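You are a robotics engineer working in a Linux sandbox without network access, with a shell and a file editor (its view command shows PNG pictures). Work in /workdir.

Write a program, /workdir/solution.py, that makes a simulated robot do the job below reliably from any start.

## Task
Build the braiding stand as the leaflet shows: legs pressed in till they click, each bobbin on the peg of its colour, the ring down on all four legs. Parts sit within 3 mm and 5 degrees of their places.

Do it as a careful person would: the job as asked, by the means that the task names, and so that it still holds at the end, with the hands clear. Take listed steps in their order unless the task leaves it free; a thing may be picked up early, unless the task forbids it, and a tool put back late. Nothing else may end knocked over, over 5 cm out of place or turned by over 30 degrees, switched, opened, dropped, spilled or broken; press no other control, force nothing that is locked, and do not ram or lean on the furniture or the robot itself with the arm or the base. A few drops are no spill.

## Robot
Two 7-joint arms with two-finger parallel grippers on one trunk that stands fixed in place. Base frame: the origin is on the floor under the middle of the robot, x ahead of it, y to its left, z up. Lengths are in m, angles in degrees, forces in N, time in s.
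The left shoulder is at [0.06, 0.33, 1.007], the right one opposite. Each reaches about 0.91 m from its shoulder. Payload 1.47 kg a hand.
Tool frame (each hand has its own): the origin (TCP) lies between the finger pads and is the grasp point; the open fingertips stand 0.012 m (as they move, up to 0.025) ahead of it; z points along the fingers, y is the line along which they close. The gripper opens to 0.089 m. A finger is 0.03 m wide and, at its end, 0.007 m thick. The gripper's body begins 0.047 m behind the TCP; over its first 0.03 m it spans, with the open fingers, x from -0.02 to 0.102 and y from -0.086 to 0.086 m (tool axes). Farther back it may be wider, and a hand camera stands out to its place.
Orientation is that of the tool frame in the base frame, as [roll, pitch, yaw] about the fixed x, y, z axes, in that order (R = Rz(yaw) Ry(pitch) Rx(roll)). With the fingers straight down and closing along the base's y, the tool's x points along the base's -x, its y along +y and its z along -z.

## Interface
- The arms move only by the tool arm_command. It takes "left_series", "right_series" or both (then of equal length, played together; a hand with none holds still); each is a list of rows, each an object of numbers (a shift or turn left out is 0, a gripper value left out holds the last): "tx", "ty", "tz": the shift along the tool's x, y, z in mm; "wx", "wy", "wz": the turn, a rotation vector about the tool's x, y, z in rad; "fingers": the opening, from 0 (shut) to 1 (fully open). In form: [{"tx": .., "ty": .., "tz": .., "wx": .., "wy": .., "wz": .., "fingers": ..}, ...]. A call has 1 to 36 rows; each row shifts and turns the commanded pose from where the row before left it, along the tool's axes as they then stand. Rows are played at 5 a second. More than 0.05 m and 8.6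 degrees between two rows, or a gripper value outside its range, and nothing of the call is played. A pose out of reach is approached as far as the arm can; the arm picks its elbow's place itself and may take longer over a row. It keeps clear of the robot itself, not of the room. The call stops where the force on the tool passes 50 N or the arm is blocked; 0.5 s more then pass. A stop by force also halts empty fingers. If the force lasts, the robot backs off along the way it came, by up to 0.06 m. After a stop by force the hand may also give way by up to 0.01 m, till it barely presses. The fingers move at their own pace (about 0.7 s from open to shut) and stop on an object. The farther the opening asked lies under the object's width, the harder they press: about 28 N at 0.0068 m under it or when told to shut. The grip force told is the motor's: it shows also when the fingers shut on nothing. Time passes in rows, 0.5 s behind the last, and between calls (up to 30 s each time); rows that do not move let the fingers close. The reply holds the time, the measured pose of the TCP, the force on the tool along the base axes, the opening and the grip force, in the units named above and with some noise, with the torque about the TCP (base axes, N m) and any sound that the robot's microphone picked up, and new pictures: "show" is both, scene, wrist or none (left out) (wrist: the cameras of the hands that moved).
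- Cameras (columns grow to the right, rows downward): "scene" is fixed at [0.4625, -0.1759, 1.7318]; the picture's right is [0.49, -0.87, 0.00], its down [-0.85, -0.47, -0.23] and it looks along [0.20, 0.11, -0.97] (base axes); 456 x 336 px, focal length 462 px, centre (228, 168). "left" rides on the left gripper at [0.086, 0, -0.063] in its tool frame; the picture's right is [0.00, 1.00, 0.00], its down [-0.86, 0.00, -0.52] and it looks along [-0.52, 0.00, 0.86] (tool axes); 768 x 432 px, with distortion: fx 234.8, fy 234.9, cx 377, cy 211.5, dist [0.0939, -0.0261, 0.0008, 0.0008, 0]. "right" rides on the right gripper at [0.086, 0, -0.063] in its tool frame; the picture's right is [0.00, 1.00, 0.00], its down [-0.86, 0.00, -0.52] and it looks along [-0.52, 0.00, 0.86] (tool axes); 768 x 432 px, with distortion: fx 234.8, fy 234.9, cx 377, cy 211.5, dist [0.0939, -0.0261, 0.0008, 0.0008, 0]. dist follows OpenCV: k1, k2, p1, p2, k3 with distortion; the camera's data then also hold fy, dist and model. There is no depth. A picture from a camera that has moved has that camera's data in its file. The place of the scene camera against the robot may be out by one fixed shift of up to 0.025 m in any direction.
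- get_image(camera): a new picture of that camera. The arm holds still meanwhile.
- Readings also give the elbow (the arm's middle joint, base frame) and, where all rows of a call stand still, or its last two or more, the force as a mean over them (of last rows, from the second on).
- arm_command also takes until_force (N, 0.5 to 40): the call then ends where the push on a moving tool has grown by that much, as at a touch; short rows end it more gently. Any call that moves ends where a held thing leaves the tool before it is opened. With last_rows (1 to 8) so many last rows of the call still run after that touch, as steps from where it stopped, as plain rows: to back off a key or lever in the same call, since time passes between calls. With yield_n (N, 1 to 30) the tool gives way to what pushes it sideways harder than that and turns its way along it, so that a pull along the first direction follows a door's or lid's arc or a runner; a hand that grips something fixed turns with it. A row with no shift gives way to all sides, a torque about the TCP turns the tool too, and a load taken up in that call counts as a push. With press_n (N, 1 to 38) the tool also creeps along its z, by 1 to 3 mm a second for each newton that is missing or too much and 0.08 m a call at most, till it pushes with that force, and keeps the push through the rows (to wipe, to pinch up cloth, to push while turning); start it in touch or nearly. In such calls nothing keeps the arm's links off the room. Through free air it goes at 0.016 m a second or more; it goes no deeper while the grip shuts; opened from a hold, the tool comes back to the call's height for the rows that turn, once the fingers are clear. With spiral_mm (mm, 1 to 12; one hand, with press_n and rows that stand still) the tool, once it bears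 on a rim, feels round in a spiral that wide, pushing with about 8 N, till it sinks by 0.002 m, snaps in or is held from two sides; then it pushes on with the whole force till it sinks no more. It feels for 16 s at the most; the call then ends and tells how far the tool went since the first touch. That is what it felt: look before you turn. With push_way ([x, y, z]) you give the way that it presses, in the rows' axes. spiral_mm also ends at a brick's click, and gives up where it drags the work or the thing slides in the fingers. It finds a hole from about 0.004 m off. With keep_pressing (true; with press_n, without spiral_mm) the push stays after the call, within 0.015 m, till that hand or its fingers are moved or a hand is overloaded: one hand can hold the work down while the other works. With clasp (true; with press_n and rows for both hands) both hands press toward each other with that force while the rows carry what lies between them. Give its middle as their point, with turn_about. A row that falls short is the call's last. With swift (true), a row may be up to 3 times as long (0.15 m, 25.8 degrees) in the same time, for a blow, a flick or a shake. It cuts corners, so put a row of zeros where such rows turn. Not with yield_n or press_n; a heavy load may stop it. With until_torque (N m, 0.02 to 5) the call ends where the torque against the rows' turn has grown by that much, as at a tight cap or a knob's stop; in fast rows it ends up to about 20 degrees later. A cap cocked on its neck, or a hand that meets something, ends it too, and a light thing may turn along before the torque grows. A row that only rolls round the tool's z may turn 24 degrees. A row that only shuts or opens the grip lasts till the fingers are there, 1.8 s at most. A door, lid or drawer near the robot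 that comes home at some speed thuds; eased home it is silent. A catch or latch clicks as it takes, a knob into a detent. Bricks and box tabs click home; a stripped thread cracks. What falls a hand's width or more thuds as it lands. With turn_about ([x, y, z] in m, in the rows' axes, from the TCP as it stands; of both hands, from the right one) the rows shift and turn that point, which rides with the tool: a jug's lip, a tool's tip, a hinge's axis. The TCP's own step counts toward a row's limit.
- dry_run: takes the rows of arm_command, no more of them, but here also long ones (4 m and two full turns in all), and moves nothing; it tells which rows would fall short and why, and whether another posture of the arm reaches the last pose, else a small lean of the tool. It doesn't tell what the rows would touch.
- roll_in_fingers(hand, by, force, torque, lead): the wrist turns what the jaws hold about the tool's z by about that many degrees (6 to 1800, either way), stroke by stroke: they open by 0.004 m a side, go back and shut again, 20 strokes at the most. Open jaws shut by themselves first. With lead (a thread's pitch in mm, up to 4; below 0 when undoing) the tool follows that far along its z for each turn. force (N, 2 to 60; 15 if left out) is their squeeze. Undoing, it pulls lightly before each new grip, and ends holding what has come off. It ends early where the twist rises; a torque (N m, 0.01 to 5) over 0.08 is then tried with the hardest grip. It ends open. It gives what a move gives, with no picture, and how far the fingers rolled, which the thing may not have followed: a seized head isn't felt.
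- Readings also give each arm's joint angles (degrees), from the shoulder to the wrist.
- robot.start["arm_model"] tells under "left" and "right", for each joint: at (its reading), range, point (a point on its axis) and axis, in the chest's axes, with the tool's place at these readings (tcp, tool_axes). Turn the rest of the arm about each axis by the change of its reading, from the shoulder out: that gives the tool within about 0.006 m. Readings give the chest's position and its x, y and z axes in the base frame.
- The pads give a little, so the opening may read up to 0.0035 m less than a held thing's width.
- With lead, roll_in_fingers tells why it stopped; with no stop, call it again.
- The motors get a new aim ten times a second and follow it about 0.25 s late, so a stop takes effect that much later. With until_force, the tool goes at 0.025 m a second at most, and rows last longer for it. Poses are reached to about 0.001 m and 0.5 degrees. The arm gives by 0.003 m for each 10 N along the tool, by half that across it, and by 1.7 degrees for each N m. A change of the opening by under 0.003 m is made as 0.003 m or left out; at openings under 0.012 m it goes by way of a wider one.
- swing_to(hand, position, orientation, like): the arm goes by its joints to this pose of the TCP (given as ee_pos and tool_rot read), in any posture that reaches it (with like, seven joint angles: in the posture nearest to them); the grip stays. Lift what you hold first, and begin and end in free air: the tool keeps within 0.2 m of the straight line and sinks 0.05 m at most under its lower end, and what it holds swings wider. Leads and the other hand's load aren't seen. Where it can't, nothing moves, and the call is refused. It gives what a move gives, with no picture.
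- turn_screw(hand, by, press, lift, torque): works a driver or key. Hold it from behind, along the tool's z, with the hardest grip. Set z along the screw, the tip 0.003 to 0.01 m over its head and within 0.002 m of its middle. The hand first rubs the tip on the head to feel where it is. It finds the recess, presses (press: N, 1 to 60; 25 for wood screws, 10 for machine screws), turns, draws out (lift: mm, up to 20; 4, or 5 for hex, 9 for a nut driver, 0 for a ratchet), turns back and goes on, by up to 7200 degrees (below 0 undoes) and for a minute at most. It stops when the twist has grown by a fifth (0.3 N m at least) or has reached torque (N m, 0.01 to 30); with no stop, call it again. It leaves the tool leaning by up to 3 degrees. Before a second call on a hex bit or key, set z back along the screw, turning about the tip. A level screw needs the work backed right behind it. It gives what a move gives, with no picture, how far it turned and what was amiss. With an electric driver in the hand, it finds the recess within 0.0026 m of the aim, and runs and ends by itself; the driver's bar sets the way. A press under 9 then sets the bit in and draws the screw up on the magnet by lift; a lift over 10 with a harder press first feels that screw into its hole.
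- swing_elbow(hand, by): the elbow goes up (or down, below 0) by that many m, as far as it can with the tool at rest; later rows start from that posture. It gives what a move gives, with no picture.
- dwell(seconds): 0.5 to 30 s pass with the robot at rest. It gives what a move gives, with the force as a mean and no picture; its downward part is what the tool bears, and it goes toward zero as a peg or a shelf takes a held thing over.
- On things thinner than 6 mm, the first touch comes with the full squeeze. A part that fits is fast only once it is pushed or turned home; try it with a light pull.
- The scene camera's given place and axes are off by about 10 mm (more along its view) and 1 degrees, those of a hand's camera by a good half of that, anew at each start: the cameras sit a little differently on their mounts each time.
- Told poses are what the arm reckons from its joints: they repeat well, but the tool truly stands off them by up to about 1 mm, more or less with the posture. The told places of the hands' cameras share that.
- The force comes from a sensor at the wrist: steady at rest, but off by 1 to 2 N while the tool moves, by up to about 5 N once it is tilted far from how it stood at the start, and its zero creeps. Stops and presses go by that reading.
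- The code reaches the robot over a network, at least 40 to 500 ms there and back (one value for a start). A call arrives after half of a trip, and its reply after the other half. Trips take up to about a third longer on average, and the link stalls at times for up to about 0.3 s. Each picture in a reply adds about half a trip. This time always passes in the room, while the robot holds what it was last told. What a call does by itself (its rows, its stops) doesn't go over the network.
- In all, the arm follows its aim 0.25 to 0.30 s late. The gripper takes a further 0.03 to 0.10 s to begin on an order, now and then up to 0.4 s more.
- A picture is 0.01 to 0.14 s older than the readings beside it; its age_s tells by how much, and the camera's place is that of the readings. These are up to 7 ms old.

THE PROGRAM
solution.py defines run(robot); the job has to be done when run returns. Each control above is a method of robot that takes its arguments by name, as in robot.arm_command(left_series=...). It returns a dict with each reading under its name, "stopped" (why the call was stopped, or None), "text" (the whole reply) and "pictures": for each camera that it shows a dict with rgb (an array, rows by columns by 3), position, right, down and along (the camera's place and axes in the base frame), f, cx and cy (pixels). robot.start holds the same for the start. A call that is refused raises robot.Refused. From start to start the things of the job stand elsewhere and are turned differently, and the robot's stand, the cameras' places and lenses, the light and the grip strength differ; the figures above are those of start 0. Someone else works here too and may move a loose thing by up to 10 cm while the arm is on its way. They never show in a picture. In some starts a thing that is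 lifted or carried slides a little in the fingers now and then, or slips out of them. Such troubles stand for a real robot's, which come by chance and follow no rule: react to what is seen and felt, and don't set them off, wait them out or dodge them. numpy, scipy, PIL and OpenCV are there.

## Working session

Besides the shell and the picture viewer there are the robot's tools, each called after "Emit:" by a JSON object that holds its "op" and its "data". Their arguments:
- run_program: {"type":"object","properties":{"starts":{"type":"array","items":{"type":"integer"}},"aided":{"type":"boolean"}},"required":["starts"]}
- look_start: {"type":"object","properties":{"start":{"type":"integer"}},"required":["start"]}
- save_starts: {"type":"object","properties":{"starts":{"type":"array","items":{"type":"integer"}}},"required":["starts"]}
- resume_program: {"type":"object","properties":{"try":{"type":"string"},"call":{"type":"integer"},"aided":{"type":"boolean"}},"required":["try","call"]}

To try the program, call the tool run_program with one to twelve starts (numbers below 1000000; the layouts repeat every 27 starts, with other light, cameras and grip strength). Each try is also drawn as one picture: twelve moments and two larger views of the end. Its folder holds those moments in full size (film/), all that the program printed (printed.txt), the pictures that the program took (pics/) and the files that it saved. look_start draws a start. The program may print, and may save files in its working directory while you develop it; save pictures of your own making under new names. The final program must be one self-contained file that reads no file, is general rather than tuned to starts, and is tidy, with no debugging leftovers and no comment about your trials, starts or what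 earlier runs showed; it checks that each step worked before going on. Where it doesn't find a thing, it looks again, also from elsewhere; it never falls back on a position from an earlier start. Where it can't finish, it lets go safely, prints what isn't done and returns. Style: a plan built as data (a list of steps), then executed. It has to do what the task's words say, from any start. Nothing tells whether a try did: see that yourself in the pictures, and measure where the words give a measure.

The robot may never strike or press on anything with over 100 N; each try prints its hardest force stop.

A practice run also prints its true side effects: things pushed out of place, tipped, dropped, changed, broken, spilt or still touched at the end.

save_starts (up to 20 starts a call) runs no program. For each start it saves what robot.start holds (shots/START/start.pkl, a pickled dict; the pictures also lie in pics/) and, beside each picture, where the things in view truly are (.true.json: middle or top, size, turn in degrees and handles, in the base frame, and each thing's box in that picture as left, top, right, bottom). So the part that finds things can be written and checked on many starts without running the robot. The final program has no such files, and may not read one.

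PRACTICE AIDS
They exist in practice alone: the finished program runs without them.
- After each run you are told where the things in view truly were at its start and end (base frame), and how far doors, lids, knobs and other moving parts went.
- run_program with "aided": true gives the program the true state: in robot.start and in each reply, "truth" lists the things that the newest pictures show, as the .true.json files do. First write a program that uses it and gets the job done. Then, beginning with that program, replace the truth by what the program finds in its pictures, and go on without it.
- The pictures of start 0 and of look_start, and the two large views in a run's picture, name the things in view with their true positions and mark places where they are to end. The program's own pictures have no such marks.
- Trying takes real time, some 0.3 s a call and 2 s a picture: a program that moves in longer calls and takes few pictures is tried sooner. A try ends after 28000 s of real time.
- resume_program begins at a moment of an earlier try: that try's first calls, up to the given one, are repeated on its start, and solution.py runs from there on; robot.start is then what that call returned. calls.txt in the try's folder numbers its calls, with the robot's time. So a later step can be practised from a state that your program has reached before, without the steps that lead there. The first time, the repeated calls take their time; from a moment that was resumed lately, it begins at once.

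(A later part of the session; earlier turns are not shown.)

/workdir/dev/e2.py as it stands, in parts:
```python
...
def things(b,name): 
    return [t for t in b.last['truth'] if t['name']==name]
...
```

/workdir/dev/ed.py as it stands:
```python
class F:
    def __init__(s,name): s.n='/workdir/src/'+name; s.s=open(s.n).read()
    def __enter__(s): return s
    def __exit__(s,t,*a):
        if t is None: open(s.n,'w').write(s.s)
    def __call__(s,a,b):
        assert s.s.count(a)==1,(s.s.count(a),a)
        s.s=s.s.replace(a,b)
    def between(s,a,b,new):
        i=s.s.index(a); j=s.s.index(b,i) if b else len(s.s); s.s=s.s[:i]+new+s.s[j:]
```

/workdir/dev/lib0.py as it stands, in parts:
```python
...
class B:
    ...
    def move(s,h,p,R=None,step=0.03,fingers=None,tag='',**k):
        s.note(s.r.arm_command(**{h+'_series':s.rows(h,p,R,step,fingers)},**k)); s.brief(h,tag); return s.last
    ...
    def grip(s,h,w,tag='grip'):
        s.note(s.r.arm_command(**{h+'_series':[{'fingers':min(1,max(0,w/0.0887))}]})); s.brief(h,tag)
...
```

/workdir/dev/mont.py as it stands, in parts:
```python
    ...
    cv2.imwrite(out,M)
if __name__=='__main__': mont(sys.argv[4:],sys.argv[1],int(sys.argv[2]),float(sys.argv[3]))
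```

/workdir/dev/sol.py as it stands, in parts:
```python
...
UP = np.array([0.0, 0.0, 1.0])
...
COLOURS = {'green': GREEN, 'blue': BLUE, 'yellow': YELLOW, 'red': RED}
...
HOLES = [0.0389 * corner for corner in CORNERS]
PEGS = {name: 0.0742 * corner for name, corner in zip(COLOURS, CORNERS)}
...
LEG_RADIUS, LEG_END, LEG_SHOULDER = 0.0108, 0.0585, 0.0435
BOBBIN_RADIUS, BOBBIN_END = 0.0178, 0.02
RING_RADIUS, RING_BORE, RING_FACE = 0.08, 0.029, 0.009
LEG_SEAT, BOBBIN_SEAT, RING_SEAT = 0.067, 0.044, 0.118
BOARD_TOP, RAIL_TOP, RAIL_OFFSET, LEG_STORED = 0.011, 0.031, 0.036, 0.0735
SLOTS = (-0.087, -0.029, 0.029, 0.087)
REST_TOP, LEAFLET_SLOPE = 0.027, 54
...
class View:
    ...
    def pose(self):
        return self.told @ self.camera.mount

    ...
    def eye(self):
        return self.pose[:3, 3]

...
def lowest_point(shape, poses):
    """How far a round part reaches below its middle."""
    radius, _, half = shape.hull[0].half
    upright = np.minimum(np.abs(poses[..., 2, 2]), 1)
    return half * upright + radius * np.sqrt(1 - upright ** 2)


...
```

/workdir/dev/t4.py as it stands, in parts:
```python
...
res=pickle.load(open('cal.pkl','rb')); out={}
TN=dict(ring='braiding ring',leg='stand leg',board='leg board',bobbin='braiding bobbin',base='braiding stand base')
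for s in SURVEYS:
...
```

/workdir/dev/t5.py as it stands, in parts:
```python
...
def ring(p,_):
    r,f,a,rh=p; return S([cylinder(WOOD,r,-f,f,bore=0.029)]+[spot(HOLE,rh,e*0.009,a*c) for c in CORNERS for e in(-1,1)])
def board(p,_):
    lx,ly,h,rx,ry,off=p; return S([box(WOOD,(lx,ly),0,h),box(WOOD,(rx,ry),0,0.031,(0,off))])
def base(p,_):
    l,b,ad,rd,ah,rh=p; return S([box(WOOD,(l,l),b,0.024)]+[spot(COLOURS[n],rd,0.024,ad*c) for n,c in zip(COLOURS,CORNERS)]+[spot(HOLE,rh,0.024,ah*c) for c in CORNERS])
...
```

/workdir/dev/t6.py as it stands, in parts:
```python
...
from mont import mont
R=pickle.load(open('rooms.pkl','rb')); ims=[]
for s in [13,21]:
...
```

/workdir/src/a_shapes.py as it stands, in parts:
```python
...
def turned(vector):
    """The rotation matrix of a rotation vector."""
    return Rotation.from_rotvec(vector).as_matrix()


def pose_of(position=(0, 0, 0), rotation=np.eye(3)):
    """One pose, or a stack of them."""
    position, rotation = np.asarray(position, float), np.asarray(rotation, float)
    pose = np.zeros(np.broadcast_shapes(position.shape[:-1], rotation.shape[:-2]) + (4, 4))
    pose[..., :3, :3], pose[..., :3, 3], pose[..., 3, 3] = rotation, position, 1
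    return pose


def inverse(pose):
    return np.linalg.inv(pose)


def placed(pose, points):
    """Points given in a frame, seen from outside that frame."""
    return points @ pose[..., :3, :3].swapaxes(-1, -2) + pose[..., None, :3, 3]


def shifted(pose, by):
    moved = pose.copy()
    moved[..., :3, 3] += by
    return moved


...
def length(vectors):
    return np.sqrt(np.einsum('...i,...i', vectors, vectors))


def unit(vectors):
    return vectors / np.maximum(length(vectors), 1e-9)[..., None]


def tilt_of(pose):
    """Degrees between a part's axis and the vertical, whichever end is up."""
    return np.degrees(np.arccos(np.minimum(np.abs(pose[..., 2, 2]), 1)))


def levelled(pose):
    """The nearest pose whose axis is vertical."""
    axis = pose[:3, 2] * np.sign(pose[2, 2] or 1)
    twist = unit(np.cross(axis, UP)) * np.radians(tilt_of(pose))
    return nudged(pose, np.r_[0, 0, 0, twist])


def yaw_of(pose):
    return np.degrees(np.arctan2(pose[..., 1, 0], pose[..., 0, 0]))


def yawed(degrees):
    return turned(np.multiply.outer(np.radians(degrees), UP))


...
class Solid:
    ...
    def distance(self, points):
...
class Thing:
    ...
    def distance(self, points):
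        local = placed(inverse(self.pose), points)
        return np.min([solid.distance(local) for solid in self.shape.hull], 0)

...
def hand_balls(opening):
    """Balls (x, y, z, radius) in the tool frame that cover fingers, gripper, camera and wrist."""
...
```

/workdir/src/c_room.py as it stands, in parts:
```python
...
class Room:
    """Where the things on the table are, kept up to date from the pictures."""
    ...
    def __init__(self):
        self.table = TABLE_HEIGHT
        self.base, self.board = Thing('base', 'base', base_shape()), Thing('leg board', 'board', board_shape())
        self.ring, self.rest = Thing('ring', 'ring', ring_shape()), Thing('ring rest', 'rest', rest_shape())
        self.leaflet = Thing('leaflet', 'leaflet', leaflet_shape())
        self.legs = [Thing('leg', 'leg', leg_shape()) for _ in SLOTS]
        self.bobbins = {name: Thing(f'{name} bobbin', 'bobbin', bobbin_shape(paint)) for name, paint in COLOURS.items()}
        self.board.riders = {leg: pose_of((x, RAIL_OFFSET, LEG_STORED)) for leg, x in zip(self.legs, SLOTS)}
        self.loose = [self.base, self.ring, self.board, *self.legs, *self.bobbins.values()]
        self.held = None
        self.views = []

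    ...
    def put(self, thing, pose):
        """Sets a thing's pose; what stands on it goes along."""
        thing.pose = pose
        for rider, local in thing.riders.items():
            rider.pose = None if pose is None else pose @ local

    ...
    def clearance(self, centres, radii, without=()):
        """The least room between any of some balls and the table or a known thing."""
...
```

```bash
cd /workdir/src; cat > d_plan.py <<'E'


# --------------------------------------------------------------------------- grips and paths

HANDS = ('left', 'right')
DOWN = np.diag([1.0, -1.0, -1.0])
HOVER = 0.05
SLACK = {'leg': 0.008, 'bobbin': 0.007, 'ring': 0.022}
TIP = np.array([-0.015, 0, 0.0245])  # the leading edge of the shut fingers of a leaning hand


def aimed(heading, tilt, roll=0):
    """The tool's axes when it leans by `tilt` toward `heading`, with its camera on top."""
    angles = np.stack(np.broadcast_arrays(heading, -np.asarray(tilt), roll), -1)
    return Rotation.from_euler('ZYX', angles, degrees=True).as_matrix() @ DOWN


def angles_of(tools):
    """Heading, tilt and roll: the inverse of aimed()."""
    rotation = tools[..., :3, :3] @ DOWN
    return (yaw_of(rotation), np.degrees(np.arcsin(np.clip(rotation[..., 2, 0], -1, 1))),
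            np.degrees(np.arctan2(rotation[..., 2, 1], rotation[..., 2, 2])))


def way_in(tools):
    """The most upward direction along which the open fingers can come and go."""
    across = tools[..., :3, 1]
    return unit(UP - across * across[..., 2:])


@dataclass
class Grips:
    """Ways to hold a part: the tool's pose in the part's frame, the width held, and a cost."""
    poses: np.ndarray
    widths: np.ndarray
    costs: np.ndarray

    @classmethod
    def of(cls, rows):
        return cls(*(np.array(column) for column in zip(*rows)))


def side_grips(radius, reach, offsets, depths):
    """Grips across a cylinder whose wall runs `reach` either way from its middle."""
    along = np.linspace(-reach, reach, 41)
    for tilt, offset, depth in itertools.product(range(-90, 90, 10), offsets, depths):
        rotation = aimed(0, tilt)
        tool = pose_of(offset * UP - depth * rotation[:, 2], rotation)
        x, _, z = placed(inverse(tool), np.outer(along, UP)).T
        touched = along[(np.abs(x) < 0.0151) & (z > -0.0135) & (z < 0.0246)]
        if len(touched) and np.ptp(touched) > 0.016:
            yield tool, 2 * radius, touched.min(), touched.max(), depth


def leg_grips():
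    grips = side_grips(LEG_RADIUS, LEG_SHOULDER, np.arange(-3, 4) * 0.01, (0.005, 0.014, 0.021))
    return Grips.of((tool, width, 100 * max(0.035 - high + low, 0) + 60 * (depth - 0.005) + 10 * abs(low + high))
                    for tool, width, low, high, depth in grips)


def bobbin_grips():
    grips = side_grips(BOBBIN_RADIUS, 0.0185, np.arange(-3, 4) * 0.004, (0.005, 0.012, 0.019))
    rows = [(tool, width, 500 * max(0.0145 - min(-low, high), 0) + 60 * (depth - 0.005))
            for tool, width, low, high, depth in grips if min(-low, high) > 0.004]
    by_the_ends = turned([np.pi / 2, 0, 0]) @ DOWN
    rows += [(pose_of(-depth * by_the_ends[:, 2], by_the_ends), 2 * BOBBIN_END, 1 + 100 * depth)
             for depth in (0.012, 0.018, 0.024, 0.03)]
    return Grips.of(rows)


def ring_grips():
    """Grips on the ring's wall, with one finger in the middle hole."""
    rows = []
    for heading, tilt, side, depth in itertools.product(range(-30, 60, 15), (10, 20, 30), (-1, 1), (0.008, 0.014, 0.021)):
        rotation = aimed(heading, tilt)
        tool = pose_of(side * 0.053 * rotation[:, 1] - depth * rotation[:, 2], rotation)
        rows.append((tool, 0.054, 300 * (depth - 0.008) + abs(heading) / 45 + tilt / 30))
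    return Grips.of(rows)


def squared(pose):
    """The same round part, with its axis pointing upward and its y level."""
    axis = pose[:3, 2] * np.sign(pose[2, 2] or 1)
    across = unit(np.cross(UP, axis)) if tilt_of(pose) > 3 else unit(np.cross(axis, [1, 0, 0]))
    return pose_of(pose[:3, 3], np.column_stack([np.cross(across, axis), across, axis]))


def alike(thing, pose):
    """Poses in which a part would look the same as in the given one."""
    if thing.kind == 'ring':
        return pose @ pose_of(rotation=(DOWN if pose[2, 2] < 0 else np.eye(3)) @ yawed(np.arange(0, 360, 90)))
    spins = yawed(np.arange(0, 360, 15))
    return squared(pose) @ pose_of(rotation=np.concatenate([spins, spins @ DOWN]))


@dataclass
class Stop:
    """A pose of a part, with the best tool pose and its cost for each hand and grip."""
    pose: np.ndarray
    tools: np.ndarray
    costs: np.ndarray
    onward: float = 0.0  # the cost of getting the part from here to its goal


@dataclass
class Move:
    """One carry: which hand takes the part how, and where it puts it down."""
    cost: float
    hand: str
    width: float
    take: np.ndarray
    put: np.ndarray
    pose: np.ndarray
    final: bool


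class Planner:
    """Chooses hands, grips, resting places and paths that are in reach and clear of things."""

    FULL_STRETCH = 0.638
    REGRIP_COST = 7

    def __init__(self, room, shoulders):
        self.room, self.shoulders = room, shoulders
        self.grips = {'leg': leg_grips(), 'bobbin': bobbin_grips(), 'ring': ring_grips()}
        self.banned = []

    def stretch(self, hand, tools):
        """The distance that upper arm and forearm have to span."""
        wrist = tools[..., :3, 3] - 0.2467 * tools[..., :3, 2] - self.shoulders[hand]
        along = (wrist * tools[..., :3, 2]).sum(-1)
        return np.hypot(along, np.sqrt(np.maximum(length(wrist) ** 2 - along ** 2, 0)) - 0.076)

    def within_reach(self, hand, tool):
        while self.stretch(hand, tool) > self.FULL_STRETCH:
            tool = shifted(tool, 0.002 * unit((self.shoulders[hand] - tool[:3, 3]) * [1, 1, 0.2]))
        return tool

    def strain(self, hand, tools):
        """How awkward tool poses are for an arm; inf where it cannot work in them."""
        heading, tilt, roll = angles_of(tools)
        x, y = np.moveaxis(tools[..., :2, 3] - self.shoulders[hand][:2], -1, 0)
        swing = (heading - np.degrees(np.arctan2(y, x)) + 180) % 360 - 180
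        stretch = np.maximum(self.stretch(hand, tools), self.stretch(hand, shifted(tools, HOVER * UP)))
        cost = ((tilt - 32) / 35) ** 2 + (roll / 20) ** 2 + (swing / 70) ** 2 + 2 * np.maximum((stretch - 0.6) / 0.04, 0) ** 2
        possible = (stretch < self.FULL_STRETCH) & (np.abs(swing) < 125) & (np.abs(heading) < 150)
        possible &= (np.abs(roll) < 46) & (tilt > -45) & (tools[..., 2, 2] < -0.45)
        for other, tool in self.banned:
            if other == hand:
                possible &= np.abs(tools - tool).max((-1, -2)) > 0.2
        return np.where(possible, cost, np.inf)

    def room_for(self, tools, widths, slack, part, without):
        """The clearance of a hand that comes down open around a part and shuts on it."""
        sizes, index = np.unique(widths, return_inverse=True)
        opened, shut = (np.array([hand_balls(width + extra) for width in sizes]) for extra in (slack, 0))
        room = self.room.clearance(placed(tools, shut[index, :, :3]), shut[index, :, 3], without)
        for height in (0, 0.012, 0.03, 0.05, 0.075):
            left = np.nonzero(room > 0.001)[0]
            centres = placed(shifted(tools[left], height * way_in(tools[left])), opened[index[left], :, :3])
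            radii = opened[index[left], :, 3]
            room[left] = np.minimum(room[left], self.room.clearance(centres, radii, without))
            if part is not None:
                room[left] = np.minimum(room[left], 4 * (part.distance(centres) - radii).min(-1))
        return room

    def costs_of(self, tools, widths, slack, part, without):
        """The cost of tool poses for each hand."""
        costs = np.array([self.strain(hand, tools) for hand in HANDS])
        usable = np.isfinite(costs).any(0)
        if usable.any():
            room = self.room_for(tools[usable], np.broadcast_to(widths, usable.shape)[usable], slack, part, without)
            costs[:, usable] += np.where(room > 0.001, 5 * np.maximum(1 - room / 0.011, 0) ** 2, np.inf)
        return costs

    def stop(self, thing, pose, grips):
        part = copy(thing)
        part.pose = pose
        tools = alike(thing, pose) @ grips.poses[:, None]
        costs = self.costs_of(tools, grips.widths[:, None], SLACK[thing.kind], part, [thing])
        return Stop(pose, tools[np.arange(len(tools)), costs.argmin(-1)], costs.min(-1) + grips.costs / 2)

    def resting_places(self, thing):
        """Free poses for a part on and beside the leg board: first standing ones, then lying ones."""
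        room = self.room
        if thing.kind == 'ring':
            return [[shifted(room.rest.pose, (REST_TOP + RING_FACE) * UP)] if room.rest.pose is not None else []]
        if room.board.pose is None:
            return []
        radius, _, half = thing.shape.hull[0].half
        spots = [(x, y, z) for x in (-0.058, 0, 0.058) for y, z in ((-0.04, BOARD_TOP), (RAIL_OFFSET, RAIL_TOP), (0.125, 0))]
        spots += [(-0.1, -0.006, BOARD_TOP), (0.1, -0.006, BOARD_TOP)]
        if thing.kind == 'leg':
            standing = [pose_of((x, RAIL_OFFSET, LEG_STORED)) for x in SLOTS]
        else:
            standing = [pose_of((x, y, z + half)) for x, y, z in spots]
        lying = [pose_of((x, y, z + radius), yawed(yaw) @ turned([0, np.pi / 2, 0]))
                 for x, y, z in [(-0.07, 0.135, 0), (0, 0.135, 0), (-0.058, -0.02, BOARD_TOP), (0, -0.008, BOARD_TOP)]
                 for yaw in range(0, 180, 30)]

        def free(pose):
            points = placed(pose, thing.shape.points)
            points = points[points[:, 2] > pose[2, 3] - 0.4 * lowest_point(thing.shape, pose)]
            return room.clearance(points, 0, [thing]) > 0.005 and (
                thing is room.held or length(pose[:3, 3] - thing.pose[:3, 3]) > 0.01)

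        return [[pose for pose in room.board.pose @ np.array(layer) if free(pose)] for layer in (standing, lying)]

    def next_move(self, thing, goal, holder=None, grip=None):
        """The first carry on the cheapest way to a goal, or None. A held part keeps its grip."""
        grips = self.grips[thing.kind]
        if grip is None:
            start = self.stop(thing, thing.pose, grips)
        else:
            start = Stop(thing.pose, np.array([[thing.pose @ grip.poses[0]]] * 2),
                         np.where([[hand == holder] for hand in HANDS], 0, np.inf))

        def move_to(stop):
            end = stop if grip is None else self.stop(thing, stop.pose, grip)
            costs = start.costs + end.costs
            best = np.unravel_index(costs.argmin(), costs.shape)
            return Move(costs[best] + stop.onward, HANDS[best[0]], (grip or grips).widths[best[1]],
                        start.tools[best], end.tools[best], stop.pose, stop.pose is goal)

        if not np.isfinite(start.costs).any():
            return None
        stops = [self.stop(thing, goal, grips)] if goal is not None else []
        moves = [move_to(stop) for stop in stops]
        for rank, layer in enumerate(self.resting_places(thing)):
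            if any(move.cost < (rank + 1.5) * self.REGRIP_COST for move in moves):
                break
            added = [replace(self.stop(thing, pose, grips), onward=np.inf if stops else 0) for pose in layer]
            for stop in added * 2 * (goal is not None):
                stop.onward = self.REGRIP_COST + min((stop.costs + other.costs).min() + other.onward
                                                     for other in stops + added if other is not stop)
            stops += added * (goal is not None)
            moves += [move_to(stop) for stop in added]
        return min((move for move in moves if np.isfinite(move.cost)), key=lambda move: move.cost, default=None)

    def opening_for(self, thing, tool, width):
        """The widest useful opening that costs no clearance."""
        least = SLACK[thing.kind]
        slacks = [least + extra for extra in (0.01, 0.006, 0.003, 0)]
        rooms = [self.room_for(tool[None], [width], slack, None, [thing])[0] for slack in slacks]
        return width + next(slack for slack, room in zip(slacks, rooms) if room >= min(rooms[-1] - 0.0005, 0.007))

    def press(self, thing, point):
        """The hand and the tool pose that put the shut fingers' edge on a point, or None."""
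        rotations = aimed(*np.reshape(np.meshgrid(np.arange(-120, 121, 15), np.arange(10, 56, 5)), (2, -1)))
        tools = pose_of(point - rotations @ TIP, rotations)
        costs = self.costs_of(tools, 0.0, 0, None, [thing]) + angles_of(tools)[1] / 12
        hand, best = np.unravel_index(costs.argmin(), costs.shape)
        return (HANDS[hand], tools[best]) if np.isfinite(costs[hand, best]) else None

    def line(self, hand, start, end, step=0.03):
        """Poses from one to another, close enough together to be the rows of a move."""
        first, last = np.array(angles_of(start)), np.array(angles_of(end))
        count = int(max(length(end[:3, 3] - start[:3, 3]) / step, np.abs(last - first).sum() / 7.5)) + 1
        fractions = np.arange(1, count + 1)[:, None] / count
        poses = pose_of(start[:3, 3] + fractions * (end - start)[:3, 3], aimed(*(first + fractions * (last - first)).T))
        return [self.within_reach(hand, pose) for pose in poses]

    def path(self, hand, start, end, opening, grip=None):
        """Poses that rise, cross over everything, and stop at or above the end."""
        balls = hand_balls(opening)
        if grip is not None:
            points = placed(inverse(grip), self.room.held.shape.points)
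            balls = np.vstack([balls, np.c_[points, np.full(len(points), 0.003)]])
        lowest, options = max(start[2, 3], end[2, 3]), []
        near = length(end[:3, 3] - start[:3, 3]) < 0.03
        for height in [0] * int(near) + list(lowest + np.arange(0, 0.2, 0.015)):
            corners = [shifted(pose, max(height - pose[2, 3], 0) * UP) for pose in (start, end)]
            fine = np.array([self.within_reach(hand, corners[0]), *self.line(hand, *corners, step=0.012)])
            room = self.room.clearance(placed(fine, balls[:, :3]), balls[:, 3]).min()
            options.append((room, corners))
            if room > (0.016 if height else 0.004):
                break
        _, (first, last) = max(options, key=lambda option: option[0])
        rise = self.line(hand, start, first) if first[2, 3] > start[2, 3] + 0.002 else []
        return rise + rise[-1:] + self.line(hand, rise[-1] if rise else start, last)
E
cd ../dev; python3 - <<'E'
from ed import F
with F('c_room.py') as f:
    f("return levelled(pose) if tilt_of(pose) < 5 else pose","return levelled(pose) if tilt_of(pose) < (10 if thing.kind == 'bobbin' else 4) else pose")
E
cat > p1.py <<'E'
from data import *
import json,time,sys
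SHO={'left':np.array([.06,.33,1.007]),'right':np.array([.06,-.33,1.007])}
def room_of(s,rng=None):
    T={}
    for f in glob.glob(f'/workdir/shots/{s}/pics/*.true.json'):
        for t in json.load(open(f))['things']: T[(t['name'],tuple(t['centre']))]=t
    T=list(T.values()); g=lambda n:[t for t in T if t['name']==n]
    r=Room(); flat=lambda t:pose_of([*t['centre'][:2],0.74],yawed(t['yaw']+90))
    r.base.pose=flat(g('braiding stand base')[0]); r.put(r.board,flat(g('leg board')[0]))
    r.rest.pose=flat(g('ring rest')[0]); r.ring.pose=shifted(r.rest.pose,0.036*UP)
    r.leaflet.pose=pose_of([r.board.pose[0,3]+0.175,r.base.pose[1,3],0.74],turned([0,-np.radians(54),0]))
    B=g('braiding bobbin'); loc=[placed(inverse(r.board.pose),np.array([b['centre']]))[0] for b in B]
    left=list(range(len(B)))
    for n,x in [('blue',-0.029),('red',0.029),('green',0.087),('yellow',-0.087)]:
        if not left: print('no',n); continue
        k=min(left,key=lambda i:np.hypot(loc[i][0]-x,loc[i][1]+0.034)); left.remove(k); b=B[k]
        r.bobbins[n].pose=pose_of(b['centre'],yawed(90)@turned([0,-np.radians(b['tilt']),0]))
    if s in KNOWN:
        k=KNOWN[s][1]
        for n in COLOURS: r.bobbins[n].pose=k.bobbins[n].pose
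        r.leaflet.pose=k.leaflet.pose
    return r
KNOWN=pickle.load(open('rooms.pkl','rb'))
def desc(t): return '%d/%d/%d'%angles_of(t)
def sim(r):
    P=Planner(r,SHO); out=[]
    seats=[('leg',pose_of((*h,LEG_SEAT))) for h in HOLES]+[(n,pose_of((*p,BOBBIN_SEAT))) for n,p in PEGS.items()]+[('ring',pose_of((0,0,RING_SEAT)))]
    legs=list(r.legs)
    for n,loc in seats:
        goal=r.base.pose@loc; txt=n[0].upper()+':'
        for k in range(4):
            c=legs if n=='leg' else [r.ring] if n=='ring' else [r.bobbins[n]]
            ms=[(P.next_move(t,goal),t) for t in c[:2] if t.pose is not None]; ms=[m for m in ms if m[0]]
            if not ms: txt+='FAIL'; c[0].pose=goal; (n=='leg') and legs.pop(0); break
            m,t=min(ms,key=lambda a:a[0].cost); t.pose=m.pose
            txt+='%s%.0f'%(m.hand[0],m.cost)+('(%s>%s%s)'%(desc(m.take),desc(m.put),'e' if m.width==0.04 else '') if VERB or not m.final or k else '')
            if m.final:
                if n=='leg': legs.remove(t)
                break
        out.append(txt)
    return ' '.join(out)
VERB=False
if __name__=='__main__':
    for s in range(27):
        t=time.time(); r=room_of(s); print(s,r.base.pose[:2,3].round(2),sim(r),'%.0fs'%(time.time()-t),flush=True)
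E
python3 p1.py
```

```text
Traceback (most recent call last):
  File "/workdir/dev/p1.py", line 46, in <module>
    t=time.time(); r=room_of(s); print(s,r.base.pose[:2,3].round(2),sim(r),'%.0fs'%(time.time()-t),flush=True)
                     ~~~~~~~^^^
  File "/workdir/dev/p1.py", line 11, in room_of
    r.rest.pose=flat(g('ring rest')[0]); r.ring.pose=shifted(r.rest.pose,0.036*UP)
                     ~~~~~~~~~~~~~~^^^
IndexError: list index out of range
```

```bash
cd /workdir/dev; python3 - <<'E'
s=open('p1.py').read()
s=s.replace("r.rest.pose=flat(g('ring rest')[0]);","r.rest.pose=flat((g('ring rest')+g('braiding ring')+[dict(centre=r.base.pose[:3,3]+[0,-0.23,0],yaw=0)])[0]);")
open('p1.py','w').write(s)
E
python3 p1.py
```

```text
0 [ 0.66 -0.18] L:r0 L:l0 L:r0 L:l0 G:r4 B:l3 Y:r3 R:l3 R:r2 10s
1 [ 0.66 -0.1 ] L:r0 L:l0 L:l0 L:l0 G:r3 B:l3 Y:r2 R:l2 R:r2 10s
2 [ 0.69 -0.1 ] L:r0 L:l0 L:l0 L:l0 G:r4 B:l3 Y:r3 R:l3 R:r1 9s
3 [ 0.68 -0.15] L:r0 L:l0 L:r0 L:l0 G:r3 B:l3 Y:r3 R:l3 R:r2 9s
4 [ 0.66 -0.05] L:l0 L:l0 L:l0 L:l0 G:r9 B:l3 Y:l4 R:l3 R:r2 10s
5 [ 0.65 -0.06] L:l0 L:l0 L:l0 L:l0 G:r3 B:l3 Y:l14 R:l2 R:r2 13s
6 [ 0.66 -0.16] L:r0 L:l0 L:r0 L:l0 G:l25(75/-26/-16>0/59/0)r3(29/50/0>45/50/0) B:l3 Y:l3 R:l2 R:r2 14s
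7 [ 0.67 -0.09] L:r0 L:l0 L:l0 L:l0 G:r3 B:l3 Y:r3 R:l3 R:r1 10s
8 [ 0.7  -0.09] L:r0 L:l0 L:l0 L:l0 G:r5 B:l3 Y:r3 R:l3 R:r2 8s
9 [ 0.68 -0.08] L:r0 L:l0 L:l0 L:l0 G:r3 B:l3 Y:r3 R:l3 R:r1 10s
10 [ 0.67 -0.03] L:l0 L:l0 L:l0 L:l0 G:r4 B:l3 Y:l3 R:l3 R:r2 10s
11 [ 0.68 -0.08] L:r0 L:l0 L:l0 L:l0 G:r3 B:l3 Y:r3 R:l3 R:r2 9s
12 [ 0.68 -0.09] L:r0 L:l0 L:l0 L:l0 G:l28(-37/21/16>29/20/0)r14(30/60/0>-90/-29/0) B:l3 Y:r3 R:l2 R:r2 16s
13 [ 0.66 -0.05] L:l0 L:l0 L:l0 L:l0 G:r14 B:l3 Y:r2 R:l2 R:r2 12s
14 [ 0.68 -0.11] L:r0 L:l0 L:l0 L:l0 G:r4 B:l3 Y:r3 R:l3 R:r1 9s
15 [ 0.66 -0.05] L:l0 L:l0 L:l0 L:l0 G:l14(-78/33/5>0/50/0)r3(45/40/0>59/40/0) B:l3 Y:l3 R:l3 R:r2 12s
16 [ 0.67 -0.15] L:r0 L:l0 L:r0 L:l0 G:r6 B:l3 Y:r3 R:l3 R:r1 9s
17 [ 0.66 -0.19] L:r0 L:l0 L:r0 L:l0 G:r12 B:l3 Y:r3 R:l2 R:r1 11s
18 [ 0.67 -0.15] L:r0 L:l0 L:r0 L:l0 G:r3 B:l3 Y:r3 R:l3 R:r2 9s
19 [ 0.72 -0.06] L:l0 L:l0 L:l0 L:l0 G:r10 B:l3 Y:l3 R:l2 R:r2 7s
20 [ 0.69 -0.1 ] L:r0 L:l0 L:l0 L:l0 G:r6 B:l3 Y:l3 R:l3 R:r1 8s
21 [ 0.65 -0.15] L:r0 L:l0 L:r0 L:l0 G:r34(90/11/-15>29/10/0)l19(29/-30/0>0/59/0)r3(29/40/0>59/40/0) B:l3 Y:r3 R:l3 R:r1 16s
22 [ 0.66 -0.11] L:r0 L:l0 L:l0 L:l0 G:r4 B:l3 Y:r20(0/29/1>59/30/0e)l9(-29/-30/0>-45/59/0) R:l2 R:r2 14s
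23 [ 0.66 -0.1 ] L:r0 L:l0 L:l0 L:l0 G:r9 B:l3 Y:l3 R:l2 R:r1 9s
24 [ 0.66 -0.2 ] L:r0 L:l0 L:r0 L:l0 G:r4 B:l3 Y:r3 R:l3 R:r2 10s
25 [ 0.7  -0.05] L:l0 L:l0 L:l0 L:l0 G:r4 B:l3 Y:r3 R:l3 R:r1 9s
26 [ 0.66 -0.09] L:r0 L:l0 L:l0 L:l0 G:r3 B:l3 Y:r3 R:l3 R:r2 10s
```

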